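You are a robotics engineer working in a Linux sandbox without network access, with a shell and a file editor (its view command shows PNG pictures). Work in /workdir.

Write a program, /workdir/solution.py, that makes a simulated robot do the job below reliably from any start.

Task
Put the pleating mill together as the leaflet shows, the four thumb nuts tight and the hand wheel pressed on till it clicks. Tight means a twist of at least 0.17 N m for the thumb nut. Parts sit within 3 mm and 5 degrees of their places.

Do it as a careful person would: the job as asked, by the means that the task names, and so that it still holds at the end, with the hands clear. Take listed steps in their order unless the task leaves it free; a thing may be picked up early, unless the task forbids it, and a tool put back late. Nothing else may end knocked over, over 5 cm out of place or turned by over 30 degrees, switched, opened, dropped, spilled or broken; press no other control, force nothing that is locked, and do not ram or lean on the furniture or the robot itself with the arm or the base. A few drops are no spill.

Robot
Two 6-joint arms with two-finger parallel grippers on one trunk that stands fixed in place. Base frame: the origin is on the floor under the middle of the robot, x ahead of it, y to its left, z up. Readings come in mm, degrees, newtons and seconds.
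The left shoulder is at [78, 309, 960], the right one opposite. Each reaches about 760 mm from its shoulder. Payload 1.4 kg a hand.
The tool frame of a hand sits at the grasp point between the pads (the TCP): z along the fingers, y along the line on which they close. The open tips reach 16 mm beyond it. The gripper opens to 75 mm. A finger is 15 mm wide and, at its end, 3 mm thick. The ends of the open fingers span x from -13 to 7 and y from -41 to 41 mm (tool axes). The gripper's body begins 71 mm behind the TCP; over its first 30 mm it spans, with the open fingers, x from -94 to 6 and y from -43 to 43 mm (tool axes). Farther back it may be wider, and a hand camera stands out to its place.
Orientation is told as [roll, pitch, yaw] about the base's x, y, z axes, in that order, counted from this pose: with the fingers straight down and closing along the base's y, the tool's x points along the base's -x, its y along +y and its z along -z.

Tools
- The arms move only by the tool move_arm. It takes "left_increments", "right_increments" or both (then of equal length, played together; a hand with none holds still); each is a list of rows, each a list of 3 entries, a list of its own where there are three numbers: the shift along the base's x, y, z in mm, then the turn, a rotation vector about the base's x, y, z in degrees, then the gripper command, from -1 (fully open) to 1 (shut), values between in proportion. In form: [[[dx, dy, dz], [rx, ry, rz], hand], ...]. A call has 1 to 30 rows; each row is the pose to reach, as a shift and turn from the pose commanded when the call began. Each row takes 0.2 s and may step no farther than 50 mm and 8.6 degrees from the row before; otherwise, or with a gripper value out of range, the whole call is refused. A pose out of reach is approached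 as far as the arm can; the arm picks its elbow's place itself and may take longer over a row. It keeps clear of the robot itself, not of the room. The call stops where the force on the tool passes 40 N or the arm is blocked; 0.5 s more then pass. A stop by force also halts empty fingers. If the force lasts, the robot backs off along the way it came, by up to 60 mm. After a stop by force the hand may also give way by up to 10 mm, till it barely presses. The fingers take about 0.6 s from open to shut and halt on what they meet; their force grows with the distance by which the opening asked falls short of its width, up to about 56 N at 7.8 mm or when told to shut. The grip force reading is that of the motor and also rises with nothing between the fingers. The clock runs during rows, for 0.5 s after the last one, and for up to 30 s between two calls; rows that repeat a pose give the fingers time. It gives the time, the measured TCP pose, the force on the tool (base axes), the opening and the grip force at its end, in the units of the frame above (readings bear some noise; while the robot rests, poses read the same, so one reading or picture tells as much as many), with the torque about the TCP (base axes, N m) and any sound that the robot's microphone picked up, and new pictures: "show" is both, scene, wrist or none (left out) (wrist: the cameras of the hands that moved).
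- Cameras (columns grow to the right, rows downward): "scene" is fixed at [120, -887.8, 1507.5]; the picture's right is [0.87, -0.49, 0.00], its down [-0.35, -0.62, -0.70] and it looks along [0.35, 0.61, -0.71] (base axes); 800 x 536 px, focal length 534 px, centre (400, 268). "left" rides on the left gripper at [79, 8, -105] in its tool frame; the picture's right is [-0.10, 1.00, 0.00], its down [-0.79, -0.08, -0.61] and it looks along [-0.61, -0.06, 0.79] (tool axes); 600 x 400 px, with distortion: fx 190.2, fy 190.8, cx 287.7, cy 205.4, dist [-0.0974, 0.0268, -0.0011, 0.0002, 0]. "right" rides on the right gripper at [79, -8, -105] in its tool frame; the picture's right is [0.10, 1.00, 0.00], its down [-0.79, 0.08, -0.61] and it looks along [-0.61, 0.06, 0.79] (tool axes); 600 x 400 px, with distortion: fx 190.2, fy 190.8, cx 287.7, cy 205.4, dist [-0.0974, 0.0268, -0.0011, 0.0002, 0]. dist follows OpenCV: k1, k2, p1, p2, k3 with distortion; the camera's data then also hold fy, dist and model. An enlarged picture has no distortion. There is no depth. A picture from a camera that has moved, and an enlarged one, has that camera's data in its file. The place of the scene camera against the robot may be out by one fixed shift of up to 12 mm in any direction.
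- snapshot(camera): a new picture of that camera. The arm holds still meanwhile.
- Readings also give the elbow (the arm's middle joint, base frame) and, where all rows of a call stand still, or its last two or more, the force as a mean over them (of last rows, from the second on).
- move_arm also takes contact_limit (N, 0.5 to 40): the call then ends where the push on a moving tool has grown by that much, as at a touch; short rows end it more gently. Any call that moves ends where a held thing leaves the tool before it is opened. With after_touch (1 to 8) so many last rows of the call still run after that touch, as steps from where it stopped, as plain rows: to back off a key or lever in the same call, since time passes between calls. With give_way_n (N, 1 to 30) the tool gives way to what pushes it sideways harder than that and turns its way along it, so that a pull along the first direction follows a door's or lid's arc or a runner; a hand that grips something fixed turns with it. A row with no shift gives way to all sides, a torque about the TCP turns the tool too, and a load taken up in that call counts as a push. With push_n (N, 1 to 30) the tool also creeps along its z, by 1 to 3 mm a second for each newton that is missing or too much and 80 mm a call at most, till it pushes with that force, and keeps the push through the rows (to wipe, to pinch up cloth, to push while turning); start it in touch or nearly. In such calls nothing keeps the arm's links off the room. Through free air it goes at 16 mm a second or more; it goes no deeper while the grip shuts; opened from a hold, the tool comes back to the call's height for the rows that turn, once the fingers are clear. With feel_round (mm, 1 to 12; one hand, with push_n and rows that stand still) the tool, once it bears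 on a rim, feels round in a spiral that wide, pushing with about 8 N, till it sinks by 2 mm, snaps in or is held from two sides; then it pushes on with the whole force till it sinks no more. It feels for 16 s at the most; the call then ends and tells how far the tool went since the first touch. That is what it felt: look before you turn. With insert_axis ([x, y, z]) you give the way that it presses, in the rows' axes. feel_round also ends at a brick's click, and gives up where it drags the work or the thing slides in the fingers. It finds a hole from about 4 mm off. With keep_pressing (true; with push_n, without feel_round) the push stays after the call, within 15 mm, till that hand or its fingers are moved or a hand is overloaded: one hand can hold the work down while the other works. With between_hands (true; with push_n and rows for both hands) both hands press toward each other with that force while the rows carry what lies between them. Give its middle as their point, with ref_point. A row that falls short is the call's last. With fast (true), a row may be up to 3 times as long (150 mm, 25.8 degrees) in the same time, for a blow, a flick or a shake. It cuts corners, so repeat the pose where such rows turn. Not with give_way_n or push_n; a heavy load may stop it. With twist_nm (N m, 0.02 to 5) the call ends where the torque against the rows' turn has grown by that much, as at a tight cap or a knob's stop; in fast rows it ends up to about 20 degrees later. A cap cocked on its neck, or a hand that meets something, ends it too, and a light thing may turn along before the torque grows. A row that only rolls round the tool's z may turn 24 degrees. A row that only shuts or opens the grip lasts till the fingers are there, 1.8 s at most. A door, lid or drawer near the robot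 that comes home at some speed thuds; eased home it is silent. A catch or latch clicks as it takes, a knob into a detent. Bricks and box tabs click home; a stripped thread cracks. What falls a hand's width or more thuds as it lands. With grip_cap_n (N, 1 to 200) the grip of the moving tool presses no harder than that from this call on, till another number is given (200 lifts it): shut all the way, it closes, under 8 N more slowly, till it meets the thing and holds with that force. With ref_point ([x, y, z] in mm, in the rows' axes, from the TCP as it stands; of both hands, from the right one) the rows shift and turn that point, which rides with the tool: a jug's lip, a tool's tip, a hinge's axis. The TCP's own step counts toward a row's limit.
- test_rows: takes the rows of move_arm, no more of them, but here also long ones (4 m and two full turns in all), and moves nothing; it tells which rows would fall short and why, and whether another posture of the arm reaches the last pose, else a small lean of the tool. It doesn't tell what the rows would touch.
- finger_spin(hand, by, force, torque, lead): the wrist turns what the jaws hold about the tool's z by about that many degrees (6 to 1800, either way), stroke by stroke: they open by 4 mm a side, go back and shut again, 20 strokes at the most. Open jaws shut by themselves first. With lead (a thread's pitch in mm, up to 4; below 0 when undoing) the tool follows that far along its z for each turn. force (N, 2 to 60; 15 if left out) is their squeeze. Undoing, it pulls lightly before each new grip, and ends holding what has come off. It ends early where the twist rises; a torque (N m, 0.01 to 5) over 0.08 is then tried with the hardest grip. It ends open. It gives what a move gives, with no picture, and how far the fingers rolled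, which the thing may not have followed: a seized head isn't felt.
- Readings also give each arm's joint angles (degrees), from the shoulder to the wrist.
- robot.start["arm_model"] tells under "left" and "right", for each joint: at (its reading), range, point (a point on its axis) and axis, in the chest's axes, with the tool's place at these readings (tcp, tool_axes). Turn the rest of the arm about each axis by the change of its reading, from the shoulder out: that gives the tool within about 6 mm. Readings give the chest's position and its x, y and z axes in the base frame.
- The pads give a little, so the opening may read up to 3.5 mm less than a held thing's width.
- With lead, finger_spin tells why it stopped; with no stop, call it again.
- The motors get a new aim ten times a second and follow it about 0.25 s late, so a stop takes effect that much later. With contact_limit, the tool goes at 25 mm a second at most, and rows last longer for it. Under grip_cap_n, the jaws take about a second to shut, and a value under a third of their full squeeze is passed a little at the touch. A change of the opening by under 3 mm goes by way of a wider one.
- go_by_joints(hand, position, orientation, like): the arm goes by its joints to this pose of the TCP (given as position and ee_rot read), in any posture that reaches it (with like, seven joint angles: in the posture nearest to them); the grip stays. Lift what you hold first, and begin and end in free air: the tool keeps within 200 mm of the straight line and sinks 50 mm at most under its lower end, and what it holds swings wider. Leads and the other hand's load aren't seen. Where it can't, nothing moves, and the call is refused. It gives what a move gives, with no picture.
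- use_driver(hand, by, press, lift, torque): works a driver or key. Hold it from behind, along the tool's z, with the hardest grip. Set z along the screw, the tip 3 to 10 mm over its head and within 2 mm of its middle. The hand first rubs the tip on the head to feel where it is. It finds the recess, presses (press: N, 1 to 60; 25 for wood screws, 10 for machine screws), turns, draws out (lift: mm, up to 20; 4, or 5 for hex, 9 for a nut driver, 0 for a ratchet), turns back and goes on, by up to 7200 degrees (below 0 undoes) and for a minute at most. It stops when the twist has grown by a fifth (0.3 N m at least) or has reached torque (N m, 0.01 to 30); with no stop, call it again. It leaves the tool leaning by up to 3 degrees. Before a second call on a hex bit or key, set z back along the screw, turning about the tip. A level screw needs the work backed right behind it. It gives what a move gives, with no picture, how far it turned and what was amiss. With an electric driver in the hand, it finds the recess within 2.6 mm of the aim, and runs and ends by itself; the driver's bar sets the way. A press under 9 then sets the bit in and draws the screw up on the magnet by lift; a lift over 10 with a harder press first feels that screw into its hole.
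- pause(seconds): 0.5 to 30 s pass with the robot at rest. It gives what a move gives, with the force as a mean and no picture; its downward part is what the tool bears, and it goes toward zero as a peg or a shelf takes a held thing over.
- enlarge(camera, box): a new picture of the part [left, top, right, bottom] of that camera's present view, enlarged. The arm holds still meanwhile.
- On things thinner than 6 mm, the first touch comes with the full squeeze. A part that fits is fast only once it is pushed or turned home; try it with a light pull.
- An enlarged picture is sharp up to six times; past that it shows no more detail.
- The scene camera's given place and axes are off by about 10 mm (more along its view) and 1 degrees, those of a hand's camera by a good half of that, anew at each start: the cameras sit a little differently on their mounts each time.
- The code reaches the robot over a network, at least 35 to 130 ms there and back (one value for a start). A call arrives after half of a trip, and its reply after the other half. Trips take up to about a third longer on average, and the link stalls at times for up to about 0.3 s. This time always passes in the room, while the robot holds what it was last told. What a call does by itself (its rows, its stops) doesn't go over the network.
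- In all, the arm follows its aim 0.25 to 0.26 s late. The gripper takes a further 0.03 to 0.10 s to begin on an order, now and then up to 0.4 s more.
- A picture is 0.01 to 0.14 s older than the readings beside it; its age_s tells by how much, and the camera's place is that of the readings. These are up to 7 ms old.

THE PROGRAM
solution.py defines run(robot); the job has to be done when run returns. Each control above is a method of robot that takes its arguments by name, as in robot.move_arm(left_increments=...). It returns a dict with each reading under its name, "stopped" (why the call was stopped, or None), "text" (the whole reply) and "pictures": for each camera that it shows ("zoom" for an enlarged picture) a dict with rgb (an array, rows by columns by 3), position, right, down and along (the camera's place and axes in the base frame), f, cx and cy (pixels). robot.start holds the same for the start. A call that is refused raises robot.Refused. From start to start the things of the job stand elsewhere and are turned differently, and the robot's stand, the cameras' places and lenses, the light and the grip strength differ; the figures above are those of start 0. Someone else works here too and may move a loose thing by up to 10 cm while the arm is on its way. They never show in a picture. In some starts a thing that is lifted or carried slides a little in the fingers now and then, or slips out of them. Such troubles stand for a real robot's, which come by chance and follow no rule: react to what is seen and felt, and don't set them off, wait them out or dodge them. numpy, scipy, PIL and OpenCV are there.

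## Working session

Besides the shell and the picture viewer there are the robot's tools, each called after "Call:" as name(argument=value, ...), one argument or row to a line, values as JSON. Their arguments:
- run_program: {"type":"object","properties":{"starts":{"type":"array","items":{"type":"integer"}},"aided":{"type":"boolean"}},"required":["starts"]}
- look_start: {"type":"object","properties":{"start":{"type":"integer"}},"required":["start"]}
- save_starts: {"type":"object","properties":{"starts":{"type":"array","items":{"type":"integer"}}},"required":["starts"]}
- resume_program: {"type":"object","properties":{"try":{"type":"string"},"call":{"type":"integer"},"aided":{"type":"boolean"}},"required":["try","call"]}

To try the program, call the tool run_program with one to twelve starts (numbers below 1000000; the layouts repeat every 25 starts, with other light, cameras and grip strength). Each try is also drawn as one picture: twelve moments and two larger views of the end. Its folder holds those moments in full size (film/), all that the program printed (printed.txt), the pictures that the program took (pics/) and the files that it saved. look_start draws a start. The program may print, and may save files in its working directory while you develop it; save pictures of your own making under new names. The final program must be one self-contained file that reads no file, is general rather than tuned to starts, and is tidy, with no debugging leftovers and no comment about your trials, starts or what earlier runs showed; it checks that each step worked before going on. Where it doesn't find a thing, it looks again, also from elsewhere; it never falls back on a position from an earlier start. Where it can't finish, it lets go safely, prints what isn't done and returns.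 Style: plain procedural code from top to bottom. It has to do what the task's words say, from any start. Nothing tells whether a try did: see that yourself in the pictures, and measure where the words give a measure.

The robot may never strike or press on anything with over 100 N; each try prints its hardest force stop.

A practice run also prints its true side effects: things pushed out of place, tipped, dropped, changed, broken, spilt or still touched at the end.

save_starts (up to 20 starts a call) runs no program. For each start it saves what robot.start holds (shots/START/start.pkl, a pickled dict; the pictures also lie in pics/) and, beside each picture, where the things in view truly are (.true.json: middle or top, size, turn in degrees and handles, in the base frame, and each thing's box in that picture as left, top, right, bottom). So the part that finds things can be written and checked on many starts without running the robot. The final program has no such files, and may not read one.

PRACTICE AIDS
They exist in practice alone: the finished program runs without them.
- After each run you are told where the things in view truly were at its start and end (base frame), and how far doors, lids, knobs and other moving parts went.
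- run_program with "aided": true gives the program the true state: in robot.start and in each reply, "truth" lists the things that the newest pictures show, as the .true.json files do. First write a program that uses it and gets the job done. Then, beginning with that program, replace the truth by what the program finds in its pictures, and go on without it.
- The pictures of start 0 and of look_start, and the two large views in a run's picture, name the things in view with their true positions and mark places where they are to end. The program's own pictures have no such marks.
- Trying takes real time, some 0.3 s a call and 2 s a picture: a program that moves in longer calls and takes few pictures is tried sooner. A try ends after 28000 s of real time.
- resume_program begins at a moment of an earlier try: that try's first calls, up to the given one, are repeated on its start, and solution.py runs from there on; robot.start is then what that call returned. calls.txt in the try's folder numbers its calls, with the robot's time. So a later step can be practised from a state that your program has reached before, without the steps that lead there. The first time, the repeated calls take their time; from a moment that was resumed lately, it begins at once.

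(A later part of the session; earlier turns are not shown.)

```bash
cd /workdir && cat src/g_finding.py src/d_vision.py
```

```text
# ---------------------------------------------------------------- finding the parts
# A thing has a kind, a pose T and a state: loose, held, placed or fixed.

KINDS = {  # how many, colour, after how many degrees it looks the same again
    'rack': (1, 'wood', 360),
    'top plate': (1, 'red', 180),
    'spring': (4, 'blue', 0),
    'side guide': (2, 'green', 180),
    'pressure bar': (2, 'gold', 180),
    'feed block': (1, 'wood', 180),
    'tray': (1, 'white', 180),
    'thumb nut': (4, 'black', 0),
    'cheek': (2, 'grey', 180),
    'steel roller': (1, 'grey', 360),
    'brass roller': (1, 'gold', 180),
    'hand wheel': (1, 'black', 360),
}
ON_RACK = {'steel roller': (0, 0, 23), 'brass roller': (57.5, 0, 25), 'hand wheel': (-62, 0, 26.5)}
UPRIGHT = (0, 0, 1)
FALLEN = {  # the axes that may point up once a part has fallen over
    'cheek': [(0, 1, 0), (1, 0, 0), (0, 0, -1)], 'feed block': [(0, 1, 0), (1, 0, 0)], 'side guide': [(0, 1, 0)], 'pressure bar': [(0, 1, 0)],
    'tray': [(0, 1, 0), (1, 0, 0), (0, 0, -1)], 'spring': [(1, 0, 0)], 'thumb nut': [(1, 0, 0), (0, 0, -1)], 'hand wheel': [(0, -1, 0), (0, 1, 0)]}
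SURVEY = [('right', 490, -150, 24), ('right', 490, -440, 24), ('right', 400, -460, 10), ('right', 400, -130, 10),
          ('left', 400, 200, 10), ('left', 490, 150, 24), ('left', 490, 340, 24), ('left', 350, 330, 3), ('left', 350, 40, 3),
          ('right', 350, -290, 3), ('right', 540, -300, 32), ('right', 470, -580, 20), ('left', 520, 60, 32)]


def up_of(T):
    """The axis of a part that points up."""
    return tuple(int(share) for share in np.round(T[2, :3] / np.abs(T[2, :3]).max() / 1.999))


def rest_pose(kind, up):
    """The pose of a part that lies on the plane z = 0 with this axis up, its middle over the origin."""
    R = rx(180) if up[2] < 0 else turn(90 * np.cross(up, UPRIGHT))
    corners = SHAPES[kind]['corners'] @ R.T
    return pose(-np.r_[(corners.min(0) + corners.max(0))[:2] / 2, corners[:, 2].min()], R)


def solids(things):
    return [(SHAPES[thing['kind']], thing['T']) for thing in things]


def corners_of(thing):
    return apply(thing['T'], SHAPES[thing['kind']]['corners'])


def things_of(kind, *states):
    return [thing for thing in job['things'] if thing['kind'] == kind and (not states or thing['state'] in states)]


def others_than(*things):
    return [other for other in job['things'] if other['state'] != 'held' and all(other is not thing for thing in things)]


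def missing_kinds():
    return [kind for kind in KINDS if len(things_of(kind)) < KINDS[kind][0]]


def silhouette(view, things, grow=0):
    mask = np.zeros(view['rgb'].shape[:2], np.uint8)
    for shape, T in things:
        for corners in shape['hulls']:
            points = apply(T, corners)
            if np.all((points - view['T'][:3, 3]) @ view['T'][:3, 2] > 10):
                cv2.fillConvexPoly(mask, cv2.convexHull(np.round(project(view, points) * 8).astype(np.int32)), 1, shift=3)
    return (cv2.dilate(mask, np.ones((2 * grow + 1,) * 2)) if grow else mask) > 0


def pixels_per_mm(view, p):
    return view['f'] / norm(p - view['T'][:3, 3])


def busy_mask(view):
    """Where there are edges, as opposed to the bare table."""
    return np.clip(2.5 * cv2.blur(edge_strength(view)[0].max(0).clip(0), (5, 5)), 0, 1)


def likeness(view, kind, T, others):
    """How well the colours bear out that a part of this kind is at T: it fills its outline and ends there."""
    colour, part = KINDS[kind][1], [(SHAPES[kind], T)]
    mask, grow = colour_mask(view, colour), int(3 * pixels_per_mm(view, T[:3, 3])) + 2
    inside = silhouette(view, part) & ~silhouette(view, view['hand'] + [other for other in others if other[0] is not SHAPES['rack']], 2)
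    around = silhouette(view, part, 2 * grow) & ~silhouette(view, part, grow)
    cover = mask[inside].mean() if inside.sum() > 30 else 0.6
    stray = (busy_mask(view) if colour == 'grey' else mask) * ~silhouette(view, view['hand'] + others, 2 * grow)
    spill = stray[around].mean() if around.any() else 0
    return min(cover / 0.6, 1) * (1 - spill)


def share_in_sight(view, shape, T, others):
    facing = ~hidden(view['T'][:3, 3], outline(view, shape['edges'], T)[0], [(shape, T)])
    return len(seen_edges(view, shape, T, others)) / max(facing.sum(), 1)


def spread_on_table(view, T, around):
    """The stiffness of a fit that lets a part slide and turn on the table but not tip; its height shows only from close by."""
    R, close = np.kron(np.eye(2), T[:3, :3]), norm(T[:3, 3] - view['T'][:3, 3]) < 225
    return R.T @ np.diag(1 / np.square([6, 6, 3 if close else 1, 0.3, 0.3, around])) @ R


def search(view, kind, T, reach, yaws, others):
    """The best pose of a part that is shifted along the table from T and turned by one of the yaws, and a score from 0 to 1."""
    shape, step = SHAPES[kind], max(reach / 7, 1.5)
    others = [other for other in others if norm(other[1][:2, 3] - T[:2, 3]) < 250]
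    slack = int(np.clip(0.8 * step * pixels_per_mm(view, T[:3, 3]), 2, 7))
    poses = [pose(T[:3, 3], rz(yaw) @ T[:3, :3]) for yaw in yaws]
    T, _ = best_match(view, shape, poses, grid(span(reach, step), span(reach, step), [0]), others, slack)
    reaches = np.maximum(np.array([2.5, 2, 1.5, 1, 0.7, 0.5, 0.3]) * slack, 2)
    T = fit_shape([view], shape, T, spread_on_table(view, T, 8 if len(yaws) > 1 else 0.1), others, reaches)[0]
    share = edge_support(view, shape, T, others)
    job['why'] = (share, share_in_sight(view, shape, T, others), likeness(view, kind, T, others))  # dev
    return T, share * min(share_in_sight(view, shape, T, others) / 0.6, 1) * likeness(view, kind, T, others)


def search_near(view, kind, T, others, reach=8):
    return search(view, kind, T, reach, span(reach, 4) if KINDS[kind][2] or lean_of(T) > 20 else [0], others)


def places_of(view, kind, fallen):
    """Where else the view has the colour of this kind. A part that has fallen may also lie on the base or the rack."""
    count, colour, _ = KINDS[kind]
    size = np.ptp(SHAPES[kind]['corners'], axis=0)
    grounds = things_of('base') * (colour != 'red') + things_of('rack') * (colour != 'wood') if fallen else []
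    mask = colour_mask(view, colour) * ~silhouette(view, view['hand'] + solids(others_than(*grounds)), 4)
    places = peaks_on_plane(view, mask * (busy_mask(view) if colour == 'grey' else 1), TABLE + 0.6 * size[2], size.max() / 2, 0.12, 30)
    places = [p for p in places if 280 < p[0] < 770 and -700 < p[1] < 500][:count + (7 if colour == 'grey' else 2)]
    for p in places:
        p[2] = TABLE
        for ground in grounds:
            low, high = np.sort(apply(inv(ground['T']), [p]) - SHAPES[ground['kind']]['hulls'][0], 0)[[0, -1]]
            p[2] += (high - low)[2] * np.all(low[:2] * high[:2] < 0)
    return places


def search_rests(view, kind, p, fallen):
    """The best pose and score of a part that stands near p or, if it may have fallen, lies there in any way."""
    others, reach = solids(others_than()), 6 + np.ptp(SHAPES[kind]['corners'], axis=0).max() / 5
    found = [search(view, kind, shifted(rest_pose(kind, up), p), reach, np.arange(0, max(KINDS[kind][2], 1) if up == UPRIGHT else 360, 10.0), others)
             for up in [UPRIGHT] + FALLEN.get(kind, []) * fallen]
    return max(found, key=lambda one: one[1] + 0.05 * (up_of(one[0]) == UPRIGHT))


def look_at(hand, kind, T, around=14):
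    corners = apply(T, SHAPES[kind]['corners'])
    return look(hand, box_corners(corners.min(0) - [around, around, 0], corners.max(0) + [around, around, 0]))


def is_taken(T):
    return any(norm(thing['T'][:3, 3] - T[:3, 3]) < 14 for thing in others_than())


def confirm(hand, kind, T, fallen):
    """Takes a closer look at a candidate, and adds it to the things if it holds up."""
    view, corners = look_at(hand, kind, T, 28), apply(T, SHAPES[kind]['corners'])
    found = [search_near(view, kind, T, solids(others_than()), 5)]
    if fallen:
        found.append(search_rests(view, kind, np.r_[corners.mean(0)[:2], corners[:, 2].min()], fallen))
    T, score = max(found, key=lambda one: one[1])
    say('confirm', kind, T[:3, 3], up_of(T), yaw_of(T), score, np.array(job['why']))  # dev
    if score < 0.31 or is_taken(T):
        return
    job['things'].append({'kind': kind, 'T': T, 'state': 'fixed' if kind == 'rack' else 'loose'})
    for name, p in ON_RACK.items() if kind == 'rack' else ():
        if name in missing_kinds() and (not fallen or search_near(view, name, T @ pose(p), solids(others_than()))[1] > 0.25):
            job['things'].append({'kind': name, 'T': T @ pose(p), 'state': 'loose'})


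def find_in_view(hand, fallen):
    view = look_wide(hand)
    for kind in KINDS:
        if kind in missing_kinds() and (fallen or kind not in ON_RACK):
            found = [search_rests(view, kind, p, fallen) for p in places_of(view, kind, fallen)]
            for T, score in sorted(found, key=lambda one: -one[1]):
                if score > 0.18 and kind in missing_kinds() and not is_taken(T):
                    say('candidate', kind, T[:3, 3], score)  # dev
                    confirm(hand, kind, T, fallen)


def survey(fallen, near=None):
    """Looks over the table till every part is found, first where one was last known to be."""
    stops = [(hand, pose([x, y, 985], tool_turn(0, tilt))) for hand, x, y, tilt in SURVEY]
    if near is not None:
        hand = min(HANDS, key=lambda hand: norm(arm_axis(hand)[:2] - near[:2]))
        poses = viewpoints(hand, np.r_[near[:2], TABLE], (290, 340, 400), (0, 12, 24, 36, 48))
        stops.sort(key=lambda stop: norm(apply(stop[1], [-40, 0, 240])[:2] - near[:2]))
        stops = [(hand, T) for T in poses[np.argsort(tilt_of(poses) + 0.2 * poses[:, 2, 3] + 20 * poses[:, 0, 0])[:1]]] + stops
    for hand, T in stops:
        if missing_kinds():
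            travel(hand, T, FULL_OPENING)
            wait(0.5)
            find_in_view(hand, fallen)
# ---------------------------------------------------------------- fitting shapes to pictures
# A view is a picture without distortion: rgb, tone (what edges are sought in), T (camera pose), f, cx, cy.

def make_view(rgb, T, f, cx, cy):
    tone = cv2.GaussianBlur(np.sqrt(rgb.astype(np.float32) + 12) * 16, (0, 0), 0.7)
    return {'rgb': rgb, 'tone': tone, 'T': T, 'f': f, 'cx': cx, 'cy': cy}


def project(view, points):
    c = apply(inv(view['T']), points)
    return c[..., :2] / np.maximum(c[..., 2:], 1) * view['f'] + [view['cx'] - 0.5, view['cy'] - 0.5]


def in_picture(view, pixels, margin=3):
    height, width = view['rgb'].shape[:2]
    return np.all((pixels > margin) & (pixels < [width - 1 - margin, height - 1 - margin]), -1)


def sample(image, pixels):
    pixels = np.ascontiguousarray(pixels, np.float32)
    return cv2.remap(image, pixels, None, cv2.INTER_LINEAR, borderMode=cv2.BORDER_REPLICATE)


def hidden(eye, points, things, grow=-0.35):
    """Which points a solid of things, a list of (shape, pose), hides from the eye."""
    result = np.zeros(len(points), bool)
    for shape, T in things:
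        if not shape['solids']:
            continue
        back = inv(T)
        start, path = apply(back, eye), (points - eye) @ T[:3, :3]
        middle = shape['corners'].mean(0)
        along = np.clip(path @ (middle - start) / norm(path) ** 2, 0, 1)
        near = np.flatnonzero(norm(start + path * along[:, None] - middle) < norm(shape['corners'] - middle).max() + 3)
        for planes in shape['solids'] if len(near) else ():
            depth = planes[:, :3] @ start + planes[:, 3] - grow
            rate = path[near] @ planes[:, :3].T
            cross = -depth / np.where(np.abs(rate) < 1e-9, 1e-9, rate)
            enter = np.where(rate < -1e-9, cross, 0).max(1)
            leave = np.where(rate >= -1e-9, cross, 1).min(1)
            result[near] |= np.maximum(enter, 0) < np.minimum(leave, 1)
    return result


def outline(view, edges, T):
    """The edge samples in space as this view sees them, their pixels and the picture's normals there."""
    points, tangents, radius = apply(T, edges[:, :3]), edges[:, 3:6] @ T[:3, :3].T, edges[:, 6:7]
    to_eye = view['T'][:3, 3] - points
    to_eye -= tangents * np.sum(to_eye * tangents, 1, keepdims=True)
    share = np.clip(np.abs(radius) / np.maximum(norm(to_eye), 1e-6)[:, None], 0, 1)
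    to_eye = unit(to_eye)
    points = points + radius * np.sqrt(1 - share ** 2) * np.cross(tangents, to_eye) + np.abs(radius) * share * to_eye
    pixels = project(view, points)
    along = unit(project(view, points + 0.2 * tangents) - pixels)
    return points, pixels, np.c_[-along[:, 1], along[:, 0]]


def seen_edges(view, shape, T, others=()):
    points, pixels, _ = outline(view, shape['edges'], T)
    eye = view['T'][:3, 3]
    keep = np.flatnonzero(in_picture(view, pixels) & ((points - eye) @ view['T'][:3, 2] > 15))
    keep = keep[~hidden(eye, points[keep], [(shape, T)] + list(others))]
    if 'hand' in view:
        keep = keep[~hidden(eye, points[keep], view['hand'], 0.6)]
    return keep


def edge_profiles(view, pixels, normals, reach):
    """Edge strength across each sample, in steps of half a pixel."""
    steps = np.arange(-reach - 1, reach + 1.01, 0.5)
    grid = pixels[:, None] + steps[None, :, None] * normals[:, None]
    side = np.c_[normals[:, 1], -normals[:, 0]][:, None] * 1.2
    tone = (sample(view['tone'], grid - side) + sample(view['tone'], grid) + sample(view['tone'], grid + side)) / 3
    return steps[1:-1], norm(tone[:, 2:] - tone[:, :-2])


def find_edges(view, pixels, normals, reach):
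    """How far along its normal the likeliest edge lies from each sample, and how sure that is."""
    steps, g = edge_profiles(view, pixels, normals, np.ceil(reach))
    inner = g[:, 1:-1]
    peaks = (inner >= g[:, :-2]) & (inner > g[:, 2:])
    merit = peaks * inner / (inner + 25) * np.exp(-(steps[1:-1] / (0.8 * reach)) ** 2)
    k, rows = merit.argmax(1) + 1, np.arange(len(g))
    before, top, after = g[rows, k - 1], g[rows, k], g[rows, k + 1]
    fine = np.clip(0.5 * (before - after) / np.minimum(before - 2 * top + after, -1e-6), -0.5, 0.5)
    return steps[k] + 0.5 * fine, (merit.max(1) > 0) * top ** 2 / (top ** 2 + 64)


def pixel_rates(view, points, normals, T):
    """Pixels along the normal for each mm and degree by which the pose T is nudged."""
    c = apply(inv(view['T']), points)
    by_point = np.c_[normals, -np.sum(normals * c[:, :2], 1) / c[:, 2]] * (view['f'] / c[:, 2:])
    by_point = by_point @ view['T'][:3, :3].T @ T[:3, :3]
    return np.c_[by_point, np.radians(np.cross(apply(inv(T), points), by_point))]


def fit_shape(views, shape, T, spread, others=(), reaches=(8, 6, 4, 3, 2, 2, 2), prior=None):
    """The pose that lays the shape's edges on the pictures' edges; it is expected within spread of prior.

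    Gives the pose, the share of the visible samples that lie on an edge, and their number."""
    prior = T if prior is None else prior
    shapes = shape if isinstance(shape, list) else [shape] * len(views)
    stiffness = np.diag(1 / np.square(spread)) if np.ndim(spread) == 1 else spread
    share, count = 0.0, 0
    for k, reach in enumerate(reaches):
        if k % 3 == 0:
            edges = [one['edges'][seen_edges(view, one, T, others)] for view, one in zip(views, shapes)]
        rates, gaps, sure = [], [], []
        for view, part in zip(views, edges):
            if len(part):
                points, pixels, normals = outline(view, part, T)
                gap, weight = find_edges(view, pixels, normals, reach)
                rates.append(pixel_rates(view, points, normals, T))
                gaps.append(gap)
                sure.append(weight)
        if not rates:
            return T, 0.0, 0
        rates, gaps, sure = np.vstack(rates), np.concatenate(gaps), np.concatenate(sure)
        step, pull = np.zeros(6), offset(T, prior)
        for scale in (0.6, 0.4, 0.3, 0.25):
            weight = 0.6 * sure / (1 + ((gaps - rates @ step) / (scale * reach)) ** 2) ** 2
            step = np.linalg.solve(rates.T @ (rates * weight[:, None]) + stiffness, rates.T @ (weight * gaps) + stiffness @ pull)
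        T = nudged(T, step)
        share, count = np.mean(sure * np.exp(-(gaps - rates @ step) ** 2 / 1.5)), len(gaps)
    return T, share, count


def edge_support(view, shape, T, others):
    """The share of the shape's outline that lies on edges. Samples that crowd together count as one,
    and the outline has to be there in both of its main directions."""
    _, pixels, normals = outline(view, shape['edges'][seen_edges(view, shape, T, others)], T)
    if len(pixels) < 8:
        return 0.0
    gaps, sure = find_edges(view, pixels, normals, 2)
    crowd = np.exp(-(norm(pixels[:, None] - pixels) / (3 * view['f'] / norm(T[:3, 3] - view['T'][:3, 3]))) ** 2).sum(1)
    weights = (normals @ ring([0, 0, 0], 1, 16)[:8, :2].T) ** 2 / crowd[:, None]
    shares = (sure * np.exp(-gaps ** 2 / 1.5)) @ weights / weights.sum(0)
    return np.sqrt(shares.min() * shares.mean())


def edge_strength(view):
    """For each pixel, how surely an edge of each of 8 directions passes there."""
    if 'strength' not in view:
        gx, gy = (cv2.Sobel(view['tone'], cv2.CV_32F, *d, scale=0.125) for d in ((1, 0), (0, 1)))
        a, b, c = (gx * gx).sum(2), (gx * gy).sum(2), (gy * gy).sum(2)
        size, angle = a + c, 0.5 * np.arctan2(2 * b, a - c)
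        around = cv2.blur(size / (size + 50), (15, 15))
        layers = [size / (size + 50) * np.cos(angle - k * np.pi / 8) ** 8 - 0.3 * around for k in range(8)]
        view['strength'] = {0: np.array(layers, np.float32)}
    return view['strength']


def match_poses(view, shape, T, moves, others=(), slack=1, limit=140):
    """How well the shape's edges match if T is shifted by each of moves (base axes)."""
    strength = edge_strength(view)
    if slack not in strength:
        disc = cv2.getStructuringElement(cv2.MORPH_ELLIPSE, (2 * slack + 1,) * 2)
        strength[slack] = np.array([cv2.blur(cv2.dilate(layer, disc), (slack + 1 | 1,) * 2) for layer in strength[0]])
    edges = shape['edges'][seen_edges(view, shape, T, others)]
    if len(edges) < 8:
        return np.zeros(len(moves))
    edges = edges[np.linspace(0, len(edges) - 1, min(limit, len(edges))).astype(int)]
    points, _, normals = outline(view, edges, T)
    layer = np.round(np.arctan2(normals[:, 1], normals[:, 0]) * 8 / np.pi).astype(int) % 8
    pixels = project(view, points[None] + moves[:, None])
    inside = in_picture(view, pixels, 0)
    u, v = np.where(inside[..., None], np.round(pixels), 0).astype(int).transpose(2, 0, 1)
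    return (strength[slack][layer, v, u] * inside).mean(1)


def grid(*ranges):
    return np.stack(np.meshgrid(*ranges, indexing='ij'), -1).reshape(-1, len(ranges))


def span(half, step):
    n = int(np.ceil(half / step))
    return np.arange(-n, n + 1) * float(step)
```

```bash
cd /workdir && cat src/a_math.py src/b_arms.py src/j_fastening.py
```

```text
import numpy as np
import cv2
from scipy.optimize import least_squares
from scipy.spatial import ConvexHull
from scipy.spatial.transform import Rotation


# ---------------------------------------------------------------- poses (4 x 4, mm and degrees)

def turn(vector):
    return cv2.Rodrigues(np.radians(np.asarray(vector, float)))[0]


def turn_of(R):
    return np.degrees(Rotation.from_matrix(R[:3, :3]).as_rotvec())


def rx(angle):
    return turn([angle, 0, 0])


def ry(angle):
    return turn([0, angle, 0])


def rz(angle):
    return turn([0, 0, angle])


def pose(p=(0, 0, 0), R=None):
    T = np.eye(4)
    T[:3, 3] = p
    if R is not None:
        T[:3, :3] = R
    return T


def inv(T):
    return pose(-T[:3, :3].T @ T[:3, 3], T[:3, :3].T)


def apply(T, points):
    return np.asarray(points, float) @ T[:3, :3].T + T[:3, 3]


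def shifted(T, d):
    return pose(T[:3, 3] + d, T[:3, :3])


def nudged(T, x):
    """T shifted by x[:3] and turned by x[3:], both in its own axes."""
    return T @ pose(x[:3], turn(x[3:]))


def offset(A, B):
    """The nudge that takes A to B."""
    D = inv(A) @ B
    return np.r_[D[:3, 3], turn_of(D)]


def norm(v):
    return np.linalg.norm(v, axis=-1)


def unit(v):
    return v / np.maximum(norm(v), 1e-9)[..., None]


def wrap(angle, period=360):
    return (angle + period / 2) % period - period / 2


def yaw_of(T):
    return np.degrees(np.arctan2(T[1, 0] - T[0, 1], T[0, 0] + T[1, 1]))


def lean_of(T):
    return np.degrees(np.arccos(np.clip(T[2, 2], -1, 1)))


def box_corners(low, high):
    return np.array([[x, y, z] for x in (low[0], high[0]) for y in (low[1], high[1]) for z in (low[2], high[2])], float)


# ---------------------------------------------------------------- the arms
# The readings come from the motors. The true pose differs from them by joint offsets, a sag under gravity
# and a shift, which are found from pictures; all poses below are true ones unless they are called read.
# An arm's errors are 6 offsets, 4 sags, 6 for its camera's mount and the tool's 3 in the home posture.

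HANDS = ('right', 'left')
SIDE = {'left': 1, 'right': -1}
LIMITS = np.array([[-148, 173], [-88, 118], [2, 175], [-88, 88], [2, 178], [-118, 118]], float)
DOWN = np.diag([-1.0, 1.0, -1.0])
WRIST_TO_TCP = np.array([44, 0, 166.3])
UPPER_ARM, FOREARM, FOREARM_BEND = 264.0, np.hypot(245, 60), np.degrees(np.arctan2(60, 245))
FRICTION_LAG = np.array([0.11, 0.27, 0.12, 0.17, 0.1, 0.1])
STIFFNESS = np.array([80, 80, 80, 10, 10, 10.0])
NO_LOAD = (np.zeros(3), np.zeros(3))
FULL_OPENING = 75.0
HOME = np.array([0, 8, 95, 77, 90, 0.0])

job = {}
arms = {}


def tool_turn(yaw, tilt, lean=0.0):
    """Fingers down, then tilted forward about the line on which they close, leaned along it, and yawed."""
    return rz(yaw) @ rx(lean) @ ry(-tilt) @ DOWN


def arm_axis(hand):
    return np.array([60.0, 300.0 * SIDE[hand], 960.0])


def bearing(hand, p):
    d = np.asarray(p)[:2] - arm_axis(hand)[:2]
    return np.degrees(np.arctan2(d[1], d[0]))


def chain(hand, q):
    """The tool's pose at these joint angles, and the moments of the arm's weight about joints 2 to 5."""
    s, first = SIDE[hand], rz(-SIDE[hand] * q[0])
    shoulder = arm_axis(hand) + 20 * first[:, 0]
    elbow = shoulder + first @ ry(q[1]) @ [0, 0, UPPER_ARM]
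    knuckle = elbow + first @ ry(q[1] + q[2] - 90) @ [245, 0, 60]
    link = first @ ry(q[1] + q[2] + q[3] - 180)
    wrist = knuckle - 74 * link[:, 2]
    R = link @ rx(s * (q[4] - 90)) @ rz(s * q[5]) @ DOWN
    points, masses = np.array([shoulder, elbow, knuckle, wrist, wrist + 60 * R[:, 2]]), np.array([0, 1.15, 0.7, 0.5, 0.8])
    levers = [masses[k + 1:] @ (points[k + 1:] - points[k]) for k in range(4)]
    axes = [first[:, 1]] * 3 + [s * link[:, 0]]
    moments = [(lever[0] * axis[1] - lever[1] * axis[0]) / 100 for lever, axis in zip(levers, axes)]
    return pose(wrist + R @ WRIST_TO_TCP, R), np.array([0] + moments + [0])


def joints_for(hand, T):
    """The joint angles for one pose or a stack of them, and by how much the arm could stretch farther."""
    s, R = SIDE[hand], T[..., :3, :3]
    wrist = T[..., :3, 3] - R @ WRIST_TO_TCP - arm_axis(hand)
    yaw = np.arctan2(wrist[..., 1], wrist[..., 0])
    c, n, M = np.cos(yaw)[..., None], np.sin(yaw)[..., None], R @ DOWN
    ahead, aside, up = c * M[..., 0, :] + n * M[..., 1, :], c * M[..., 1, :] - n * M[..., 0, :], M[..., 2, :]
    pitch = np.arctan2(ahead[..., 2], up[..., 2])
    out, high = norm(wrist[..., :2]) - 20 + 74 * np.sin(pitch), wrist[..., 2] + 74 * np.cos(pitch)
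    stretch = np.hypot(out, high)
    fold = np.arccos(np.clip((stretch ** 2 - UPPER_ARM ** 2 - FOREARM ** 2) / (2 * UPPER_ARM * FOREARM), -1, 1))
    rise = np.arctan2(out, high) - np.arctan2(FOREARM * np.sin(fold), UPPER_ARM + FOREARM * np.cos(fold))
    angles = [-s * yaw, rise, fold, pitch - rise - fold, -s * np.arcsin(np.clip(aside[..., 2], -1, 1)),
              s * np.arctan2(aside[..., 0], aside[..., 1])]
    q = np.degrees(np.stack(angles, -1)) + [0, 0, FOREARM_BEND, 180 - FOREARM_BEND, 90, 0]
    return q, UPPER_ARM + FOREARM - stretch


def bent(hand, q, errors):
    return q + errors[:6] + np.r_[0, errors[6:10], 0] * chain(hand, q)[1]


def shift_of(hand, errors):
    return errors[16:] + chain(hand, HOME)[0][:3, 3] - chain(hand, bent(hand, HOME, errors))[0][:3, 3]


def true_pose(hand, q):
    """Where the tool is when the motors read q."""
    return shifted(chain(hand, bent(hand, q, arms[hand]['errors']))[0], arms[hand]['shift'])


def motor_joints(hand, T):
    errors = arms[hand]['errors']
    q = joints_for(hand, shifted(T, -arms[hand]['shift']))[0]
    guess = 2 * q - bent(hand, q, errors)
    return guess + q - bent(hand, guess, errors)


def room_to_move(hand, T):
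    """At least 0 where the arm reaches the pose or poses T with something to spare, in mm and degrees."""
    room = np.inf
    for shift, offsets in ((np.zeros(3), 0), (arms[hand]['shift'], arms[hand]['errors'][:6])):
        q, slack = joints_for(hand, T - pose(shift) + np.eye(4))
        spare = np.minimum(q - offsets - LIMITS[:, 0], LIMITS[:, 1] - q + offsets).min(-1)
        room = np.minimum(room, np.minimum(2 * (spare - 4), slack - 4))
    return room


def read_pose(hand, reply):
    turned = Rotation.from_euler('xyz', reply[hand + '_ee_rot'], degrees=True).as_matrix()
    return pose(reply[hand + '_position'], turned @ DOWN)


def picture_pose(picture):
    u, _, v = np.linalg.svd(np.c_[picture['right'], picture['down'], picture['along']])
    return pose(picture['position'], u @ v)


def note(reply):
    """Keeps the newest readings."""
    job['reply'], job['heard'] = reply, job.get('heard', '') + str(reply.get('heard') or '')
    for hand in HANDS:
        arms[hand]['read'] = joints_for(hand, read_pose(hand, reply))[0]
    return reply.get('stopped') or ('out of reach' if 'out of reach' in reply.get('text', '') else None)


def tool_pose(hand):
    return true_pose(hand, arms[hand]['read'])


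def opening_of(hand):
    return job['reply'][hand + '_grip_width']


def start_arms(robot):
    for hand in HANDS:
        lens = robot.start['pictures'][hand]
        arms[hand] = {'errors': np.zeros(19), 'shift': np.zeros(3), 'lag': np.zeros(6), 'told': None, 'opening': FULL_OPENING,
                      'load': NO_LOAD, 'held': None, 'lens': lens, 'mount': inv(read_pose(hand, robot.start)) @ picture_pose(lens)}
    job['robot'] = robot
    note(robot.start)


def between(A, B, share):
    """A pose on the way from A to B; the wrist goes straight, which keeps it within reach."""
    R = turn(turn_of(B[:3, :3] @ A[:3, :3].T) * share) @ A[:3, :3]
    a, b = apply(A, -WRIST_TO_TCP), apply(B, -WRIST_TO_TCP)
    return pose(a + (b - a) * share + R @ WRIST_TO_TCP, R)


def distance(A, B):
    return norm(A[:3, 3] - B[:3, 3]), norm(turn_of(A[:3, :3] @ B[:3, :3].T))


def eased(count, ramp):
    """Shares of a way, row by row, that start and end softly so that the arm does not swing."""
    return np.cumsum(np.convolve(np.ones(count), np.ones(ramp))) / (count * ramp)


def straight(A, B, step=42.0, swing=7.0):
    """Rows from A to B."""
    length, angle = distance(A, B)
    count, pace = int(max(length / step, angle / swing)) + 1, max(length, 4 * angle)
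    ramp = 5 if pace / count > 15 and pace > 50 else 3 if pace / count > 6 else 1
    return [between(A, B, share) for share in eased(count, ramp)]


def grip_value(opening):
    return float(np.clip(1 - 2 * opening / FULL_OPENING, -1, 1))


def aim_for(hand, q):
    """What the arm has to be told so that it comes to the joint angles q despite friction and its load.

    The load is a force in the base's axes and the point in the tool's frame on which it acts."""
    force, point = arms[hand]['load']
    if force.any():
        here, *there = [apply(chain(hand, q + change)[0], point) for change in np.eye(7, 6, -1) * np.degrees(0.001)]
        q = q - np.degrees((there - here) @ force / STIFFNESS)
    return chain(hand, q + FRICTION_LAG * arms[hand]['lag'])[0]


def follow(hand, path, opening=None, trust=1.0, load=None, **options):
    """Takes the tool through the poses, one in each row; gives the reason if it was stopped.

    The next move counts from where the arm has come to rest (trust 1), from what it was told (trust 0, if
    something may hold it up) or from in between."""
    arm = arms[hand]
    joints = arm['read'] if arm['told'] is None else arm['told']
    aims, openings = [aim_for(hand, joints)], [None]
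    arm.update(told=None, load=load or arm['load'])
    for T, width in zip(path, np.broadcast_to(arm['opening'] if opening is None else opening, len(path))):
        q = motor_joints(hand, T)
        arm['lag'], joints = np.clip(arm['lag'] + (q - joints) / 0.04, -1, 1), q
        last, aim = aims[-1], aim_for(hand, q)
        count = int(np.max(np.divide(distance(last, aim), [48, 8.3])) / (3 if options.get('fast') else 1)) + 1
        aims += [between(last, aim, (k + 1) / count) for k in range(count)]
        openings += [width] * count
    for first in range(0, len(aims) - 1, 30):
        start, rows = aims[first], []
        for T, arm['opening'] in zip(aims[first + 1:first + 31], openings[first + 1:]):
            rows.append([(T[:3, 3] - start[:3, 3]).tolist(), turn_of(T[:3, :3] @ start[:3, :3].T).tolist(), grip_value(arm['opening'])])
        stopped = note(job['robot'].move_arm(**{hand + '_increments': rows}, show='none', **options))
        if stopped:
            say('STOPPED', stopped)  # dev
            return stopped
    arm['told'] = joints + trust * (arm['read'] - joints) if trust < 1 else None
    return None


def aimed_pose(hand):
    return tool_pose(hand) if arms[hand]['told'] is None else true_pose(hand, arms[hand]['told'])


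def move(hand, poses, step=42.0, swing=7.0, **options):
    """Goes straight from pose to pose."""
    poses = [aimed_pose(hand)] + list(poses)
    return follow(hand, [T for A, B in zip(poses[:-1], poses[1:]) for T in straight(A, B, step, swing)], **options)


def set_opening(hand, opening, **options):
    arms[hand]['opening'] = opening
    rows = [[[0, 0, 0], [0, 0, 0], grip_value(opening)]]
    return note(job['robot'].move_arm(**{hand + '_increments': rows}, show='none', **options))


def wait(seconds):
    note(job['robot'].pause(seconds=seconds))
# ---------------------------------------------------------------- the nuts and the wheel
# The arms do not reach every post with the fingers upright, so the leaning hand swings round the nut's axis.

NUT_TRAVEL, NUT_PITCH, NUT_OPENING, TIGHT = 6.2, 1.25, 37.0, 0.17


def stroke_of(hand, nut, grasp):
    """The longest stroke that the hand can make round the nut: the grasp in its middle, and how far it goes to either side."""
    tools = np.array([nut @ pose(R=rz(yaw)) @ grasp for yaw in range(0, 360, 4)])
    clear = headroom(tools - pose([0, 0, NUT_TRAVEL]) + np.eye(4), hand_points(hand, NUT_OPENING), height_maps(others_than()))[0] > -2
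    strokes = runs_back(clear & (room_to_move(hand, tools) > 8))
    half = 2.0 * (strokes.max() - 1)
    return pose(R=rz(4 * strokes.argmax() - half)) @ grasp, half


def swing_round(hand, nut, grasp, yaw, pace=7.8, sink=0, **options):
    """Swings the hand round the nut's axis till the grasp is turned by yaw."""
    start = yaw_of(aimed_pose(hand) @ inv(grasp))
    path = [shifted(nut, [0, 0, -sink]) @ pose(R=rz(start + (yaw - start) * share)) @ grasp
            for share in eased(int(abs(yaw - start) / pace) + 1, 3 if pace < 8 else 4)]
    return follow(hand, path, fast=pace > 8, **options)


def start_nut(hand, seat):
    """Sets the held nut on the tip of its post and gives it a first stroke. Gives the mill's pose as it appears, or None."""
    held = arms[hand]['held']
    tip = shifted(seat, [0, 0, NUT_TRAVEL])
    mill = approach(hand, shifted(tip, [0, 0, 12]))
    for x, y in AIMS[:1] + AIMS:
        mill = None if mill is None or place_for(hand, tip) is None else line_up(hand, shifted(tip, [x, y, 5]), mill)
        if mill is None:
            return None
        lower(hand, mill @ tip, -4.5, 2.2)
        mill = sight(hand, mill)
        if mill is None:
            return None
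        miss = offset(mill @ tip, tool_pose(hand) @ held['grip'])
        say('ON', miss)  # dev
        if norm(miss[:2]) < 1.3 and miss[2] < 1.5 and norm(miss[3:5]) < 4:
            nut = pose((mill @ tip)[:3, 3])
            grasp, half = stroke_of(hand, nut, inv(nut) @ mill @ tip @ inv(held['grip']))
            swing_round(hand, nut, grasp, -half, sink=5, trust=0)
            follow(hand, [nut @ pose(R=rz(-half)) @ grasp] * 2)
            return mill
    return None


def screw_down(hand, thing, seat, grasp, mill):
    """Turns the nut stroke by stroke till it is down and, gripped anew, stands up to twice the twist that counts as tight."""
    nut, height, unseen, firm = pose((mill @ seat)[:3, 3]), NUT_TRAVEL, 0, False
    grasp, half = stroke_of(hand, shifted(nut, [0, 0, height]), grasp)
    advance = NUT_PITCH * half / 180
    say('stroke', half)  # dev
    for stroke in range(int((NUT_TRAVEL + 4) / max(advance, 0.15))):
        set_opening(hand, NUT_OPENING)
        arms[hand]['told'] = None
        swing_round(hand, shifted(nut, [0, 0, height]), grasp, half, 15)
        if stroke < 2 or stroke % 4 == 1 or unseen or firm:
            mill, miss, share = place_in_mill(hand, thing, mill)
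            unseen = (unseen + 1) * (share < 0.18)
            nut, height = pose((mill @ seat)[:3, 3]), height if unseen else miss[2]
        if unseen > 1:
            return False
        place = shifted(nut, [0, 0, height]) @ pose(R=rz(half)) @ grasp
        say('ready', offset(place, tool_pose(hand)))  # dev
        follow(hand, [place] * 2, trust=0)
        set_opening(hand, 12)
        pace = 3 if firm else 7.8 if stroke < 2 or height < advance + 0.5 else 15
        stopped = swing_round(hand, shifted(nut, [0, 0, height]), grasp, -half, pace, sink=2, trust=0, twist_nm=2 * TIGHT)
        turned = half - yaw_of(tool_pose(hand) @ inv(grasp))
        say('turned', height, turned, job['reply'][hand + '_wrist_torque'], job['reply'][hand + '_grasp_force'], opening_of(hand))  # dev
        height -= NUT_PITCH * turned / 360
        if firm and stopped and turned < 20 and height < 1.5:
            return True
        firm = bool(stopped)
    return False


def put_nut_on(hand, seat, grasp):
    """Starts the held nut on its post and screws it down."""
    thing = arms[hand]['held']
    mill = start_nut(hand, seat)
    if mill is None:
        return False
    arms[hand]['held'] = None
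    tight = screw_down(hand, thing, seat, grasp, mill)
    let_go(hand, NUT_OPENING, 'loose')
    _, miss, share = place_in_mill(hand, thing, mill)
    thing.update(T=job['mill'] @ shifted(seat, [0, 0, miss[2]]), state='placed' if tight or miss[2] < NUT_TRAVEL - 1 else 'loose')
    if not tight and share < 0.18:
        forget(thing)
    return tight


def push_wheel(hand, wheel, force, lean):
    """Pushes the held wheel along its axis while leaning it a little."""
    grip = arms[hand]['held']['grip']
    if follow(hand, [pose(wheel[:3, 3], turn(lean) @ wheel[:3, :3]) @ inv(grip)] * 3, trust=0, load=(-force * wheel[:3, 1], grip[:3, 3])):
        arms[hand]['load'] = NO_LOAD


def press_wheel_on(hand, seat):
    """Slides the held wheel onto the stub and presses, harder and then rocking it, till it clicks."""
    held, entry, out = arms[hand]['held'], ENTRIES['hand wheel'][0], -job['mill'][:3, 1]
    mill = approach(hand, shifted(seat, [0, -entry - 12, 7]))
    for z, x in 1.4 * np.array(AIMS[:1] + AIMS):
        mill = None if mill is None or place_for(hand, seat) is None else line_up(hand, shifted(seat, [x, -entry - 4, z]), mill, out)
        if mill is None:
            break
        move(hand, [shifted(aimed_pose(hand), -out * (entry + 4))], 2.2, trust=0)
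        mill = sight(hand, mill)
        if mill is None:
            break
        miss = offset(mill @ seat, tool_pose(hand) @ held['grip'])
        say('WHEEL', miss, job['reply'][hand + '_force'])  # dev
        if miss[1] < 3 - entry or norm(miss[::2]) > 3:
            continue
        wheel, job['heard'] = shifted(tool_pose(hand) @ held['grip'], out * miss[1]), ''
        leans = [angle * np.array(axis) for angle in (3, 6) for axis in ([1, 0, 0], [0, 0, 1], [-1, 0, 0], [0, 0, -1])]
        for force, lean in [(force, np.zeros(3)) for force in (3, 5, 7, 9)] + [(force, lean) for force in (9, 12) for lean in leans]:
            push_wheel(hand, wheel, force, lean)
            clicked = 'snap' in job['heard'] or 'click' in job['heard']
            say('press', force, lean, offset(mill @ seat, tool_pose(hand) @ held['grip']), job['reply'][hand + '_force'], job['heard'])  # dev
            if clicked:
                break
        push_wheel(hand, wheel, norm(arms[hand]['load'][0]) / 2, np.zeros(3))
        push_wheel(hand, wheel, 0, np.zeros(3))
        if clicked:
            let_go(hand, held['opening'], 'held')
            place_in_mill(hand, held, mill)  # dev
            held.update(T=job['mill'] @ seat, state='placed')
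            return 'pop' not in job['heard']
    move(hand, [shifted(tool_pose(hand), out * (entry + 8))], 4)
    return False
```

```bash
cd /workdir && tail -n 12 src/d_vision.py; grep -n "def peaks_on_plane" -A 28 src/*.py | cut -d- -f3- ; grep -n "def colour_mask" -B16 -A 16 src/*.py | cut -d- -f3-; cat dev/x_tray.py dev/x_r0.py; cat dev/dv.py; cat /tmp/a.py
```

```text
    return (strength[slack][layer, v, u] * inside).mean(1)


def grid(*ranges):
    return np.stack(np.meshgrid(*ranges, indexing='ij'), -1).reshape(-1, len(ranges))


def span(half, step):
    n = int(np.ceil(half / step))
    return np.arange(-n, n + 1) * float(step)


src/f_calibration.py:79:def peaks_on_plane(view, mask, height, radius, least, count):
    """The places at this height round which the mask is densest."""
    xs, ys = np.arange(240, 800, 2.0), np.arange(-800, 560, 2.0)
    points = grid(xs, ys, [height])
    pixels = project(view, points)
    inside = in_picture(view, pixels, 0) & ((points - view['T'][:3, 3]) @ view['T'][:3, 2] > 20)
    plane = sample(mask.astype(np.float32), pixels.reshape(len(xs), len(ys), 2)) * inside.reshape(len(xs), len(ys))
    plane = cv2.GaussianBlur(plane, (0, 0), radius / 3)
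    tops = np.flatnonzero((plane >= cv2.dilate(plane, np.ones((int(radius) | 1,) * 2))) & (plane > least))
    return points[tops[np.argsort(-plane.ravel()[tops])[:count]]]


def best_match(view, shape, poses, moves, others=(), slack=2):
    """Of the poses, each shifted by each of the moves, the one that matches best, and its score."""
    scores = np.array([match_poses(view, shape, T, moves, others, slack) for T in poses])
    k, m = np.unravel_index(scores.argmax(), scores.shape)
    return shifted(poses[k], moves[m]), scores[k, m]


# ---------------------------------------------------------------- calibration

USUAL_ERRORS = np.r_[-0.4, -0.4, 0.6, 0, 0, 0, 0.04, -0.02, 0.4, 0.1, 0.6, np.zeros(8)]
ERROR_SPREAD = np.r_[0.7, 0.6, 0.6, 3.5, 3, 3, 0.03, 0.05, 0.2, 0.4, 0.6, 0.3, 0.4, 0.12, 0.12, 0.15, 3, 2, 2]


def fit_camera_mount(views):
    """How the camera sits against its given place, from pictures of the fingers at several openings."""
    views = [dict(view, T=arms[view['by']]['mount'], hand=[]) for view in views]
    shapes = [finger_outline(view['opening']) for view in views]
    c = apply(inv(tool_pose(hand) @ camera_mount(hand)), points)
    xy = np.clip(c[:, :2] / np.maximum(c[:, 2:], 5), -1.5, 1.5)
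    r2 = np.sum(xy ** 2, 1, keepdims=True)
    pixels = xy * (1 + lens['dist'][0] * r2 + lens['dist'][1] * r2 ** 2) * lens['f'] + [lens['cx'], lens['cy']]
    size = np.array(lens['rgb'].shape[1::-1], float)
    half = size / 2 * np.clip(np.max((np.ptp(pixels, axis=0) + 2 * margin) / size), 1 / 6, 0.62)
    middle = np.clip((pixels.min(0) + pixels.max(0)) / 2, half, size - half)
    return steady_view(hand, np.r_[middle - half, middle + half])


def look_wide(hand):
    """The part of the camera's view that lies before the finger tips."""
    lens = arms[hand]['lens']
    return steady_view(hand, np.array([-0.79, -1, 0.79, 0.05]) * lens['f'] + [lens['cx'], lens['cy']] * 2)


src/f_calibration.py:53:def colour_mask(view, colour):
    """How much each pixel is of this colour, with the table taken as grey."""
    if 'hsv' not in view:
        rgb = cv2.GaussianBlur(view['rgb'].astype(np.float32), (0, 0), 0.8) + 2
        few = rgb[::6, ::6].reshape(-1, 3)
        plain = few[(np.ptp(few, axis=1) < 0.27 * few.max(1)) & (few.max(1) > 75)]
        view['hsv'] = cv2.cvtColor(rgb / np.float32(np.median(plain, 0) if len(plain) > 50 else 150), cv2.COLOR_RGB2HSV)
    hue, saturation, value = view['hsv'].transpose(2, 0, 1)
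    if colour in HUES:
        middle, spread, least = HUES[colour]
        return np.clip(1.5 - np.abs(wrap(hue - middle)) / spread, 0, 1) * np.clip((saturation - least) / 0.12 + 0.5, 0, 1)
    low, high = GREYS[colour]
    level = np.clip(np.minimum(value - low, high - value) / 0.1 + 0.5, 0, 1)
    return level * np.clip(((0.33 if colour == 'black' else 0.2) - saturation) / 0.1 + 0.5, 0, 1)


HUES = {'red': (357, 13, 0.35), 'wood': (25, 11, 0.28), 'gold': (42, 13, 0.38), 'green': (140, 28, 0.3), 'blue': (220, 22, 0.4)}
_lay_in = lay_in
def lay_in(hand, place, mill):
    if not RIDE: return _lay_in(hand, place, mill)
    k = int(abs(job['robot'].start['left_position'][0]) * 10) % 3 - 1
    mill = line_up(hand, shifted(place, [7, 3 * k, 9]), mill)
    move(hand, [mill @ shifted(place, [7, 3 * k, -2]) @ inv(arms[hand]['held']['grip'])], 2.2, trust=0)
    set_opening(hand, 10)
    let_go(hand, 10, 'loose')
    return mill
def assemble():
    for kind, p in STEPS[:7]:
        job['things'].append({'kind': kind, 'T': job['mill'] @ pose(p), 'state': 'fixed'})
    mark('tray')
    say('RESULT', do_step('tray', pose(STEPS[7][1])))
RIDE = False
import sys, pickle, glob, time
import numpy as np
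np.set_printoptions(precision=2,suppress=True,linewidth=200)
for f in sorted(glob.glob('/workdir/src/[a-y]_*.py')): exec(compile(open(f).read(),f,'exec'))
from PIL import Image
def picview(p,T=None):
    if T is None:
        R=np.c_[p['right'],p['down'],p['along']]; u,_,v=np.linalg.svd(R); T=pose(p['position'],u@v)
    return make_view(p['rgb'],T,p['f'],p['cx'],p['cy'])
def draw(view,items,others=(),sc=2,img=None):
    if img is None: img=cv2.resize(view['rgb'],None,fx=sc,fy=sc,interpolation=cv2.INTER_CUBIC)
    for i,(sh,T) in enumerate(items):
        k=seen_edges(view,sh,T,list(others)+[it for j,it in enumerate(items) if j!=i])
        if not len(k): continue
        _,px,_=outline(view,sh['edges'][k],T)
        for u in (px+.5)*sc-.5: cv2.circle(img,(int(u[0]*16),int(u[1]*16)),14,[(0,255,0),(255,255,0),(0,255,255),(255,0,255)][i%4],-1,cv2.LINE_AA,4)
    return img
def crop(img,view,sh,T,sc=2,m=15):
    u=(project(view,apply(T,sh['corners']))+.5)*sc
    a=np.maximum(u.min(0)-m,0).astype(int); b=(u.max(0)+m).astype(int); return img[a[1]:max(b[1],a[1]+2),a[0]:max(b[0],a[0]+2)]
def save(ims,cols=2,out='/workdir/pics/m.png',W=None):
    ims=[m for m in ims if m.size]
    if W: ims=[cv2.resize(m,None,fx=min(W[0]/m.shape[1],W[1]/m.shape[0]),fy=min(W[0]/m.shape[1],W[1]/m.shape[0]),interpolation=cv2.INTER_AREA) for m in ims]
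    w=max(m.shape[1] for m in ims);h=max(m.shape[0] for m in ims)
    O=np.zeros((h*((len(ims)+cols-1)//cols),w*cols,3),'u1')
    for i,m in enumerate(ims): O[i//cols*h:i//cols*h+m.shape[0],i%cols*w:i%cols*w+m.shape[1]]=m
    Image.fromarray(O).save(out)
def fit_geo(build,G,names,obs,iters=5,reach=(4,3,2.5,2,2),spread=(20,20,20,10,10,10),verbose=True):
    """obs: list of [view,T,others]"""
    G=dict(G)
    for it in range(iters):
        rc=reach[min(it,len(reach)-1)]
        sh=build(G); dsh=[build({**G,n:G[n]+1e-3}) for n in names]
        A=np.eye(len(names))*1.0; b=np.zeros(len(names)); ss=[]
        for o in obs:
            v,T,others=o
            T,s,n=fit_shape([v],sh,T,np.array(spread,float),others,reaches=(rc,rc,rc)); o[1]=T; ss.append(s)
            k=seen_edges(v,sh,T,others)
            if len(k)<10: continue
            P,px,nr=outline(v,sh['edges'][k],T); gap,w=find_edges(v,px,nr,rc); w=w/(1+(gap/(.35*rc))**2)**2
            J=pixel_rates(v,P,nr,T)
            D=np.array([np.sum((outline(v,d['edges'][k],T)[1]-px)*nr,1)/1e-3 if len(d['edges'])==len(sh['edges']) else 0*gap for d in dsh]).T
            H=J.T@(J*w[:,None])+np.diag(1/np.square(spread)); Pm=lambda X: X-J@np.linalg.solve(H,J.T@(X*(w[:,None] if X.ndim>1 else w)))
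            D2=Pm(D); A+=D2.T@(D2*w[:,None]); b+=D2.T@(w*gap)
        d=np.linalg.solve(A,b)*1.3
        for n,x in zip(names,d): G[n]+=x
        if verbose and (it==iters-1): print('share %.3f'%np.mean(ss),{n:round(float(G[n]),2) for n in names})
    return G
def load_run(d):
    """returns LOG with views holding pictures; installs arms/job"""
    L=pickle.load(open(d+'/log.pkl','rb'))
    if 'arms' in L: arms.update(L['arms']); job.update(L['job'])
    else:
        a,j=pickle.loads(L['states'][max(L['states'])][1]); arms.update(a); job.update(j)
    L['files']=sorted(glob.glob(d+'/pics/*_zoom.png'),key=lambda f:int(f.split('/')[-1].split('_')[0]))[-len(L['views']):]
    return L
def get_view(L,n,fresh=False):
    m=L['views'][n]; v=dict(m); v.update(make_view(np.array(Image.open(L['files'][n]).convert('RGB')),m['T'],m['f'],m['cx'],m['cy']))
    if fresh: return refresh(v)
    v['hand']=finger_things(v['tool'],v['opening'])+[(GRIPPER_BODY,v['tool'])]
    return v

def recal(L):
    """recalibrate an old log under the present model"""
    for h in HANDS:
        arms[h]['errors']=np.r_[arms[h]['errors'][:16],0,0,0]; arms[h]['shift']=np.zeros(3)
    job['sightings']=[s for s in job['sightings'] if joints_for(s[0],chain(s[0],s[1])[0])[1]>22 or s[0]=='left']
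    calibrate(); calibrate()
exec(open('/workdir/dev/dv.py').read())
def say(*a): pass
L=load_run('runs/033_start136'); ims=[]
for n in (22,40,42):
    v=get_view(L,n-1); job['things']=v['things']
    mask = colour_mask(v,'grey') * ~silhouette(v, v['hand'] + solids(others_than()), 4)*busy_mask(v)
    im=cv2.resize(np.dstack([255*mask]*3).astype('u1'),None,fx=2,fy=2)
    t=time.time(); P=places_of(v,'cheek',False); S=[search_rests(v,'cheek',p,False)[1] for p in P]; print(n,np.array(P)[:,:2].round().tolist(),np.array(S),time.time()-t)
    for p in peaks_on_plane(v, mask, TABLE + 35, 35, 0.12, 30): cv2.circle(im,tuple((project(v,p)*2).astype(int)),8,(255,0,0),-1)
    ims+= [draw(v,[]), im]
save(ims,2,W=(600,400))
```

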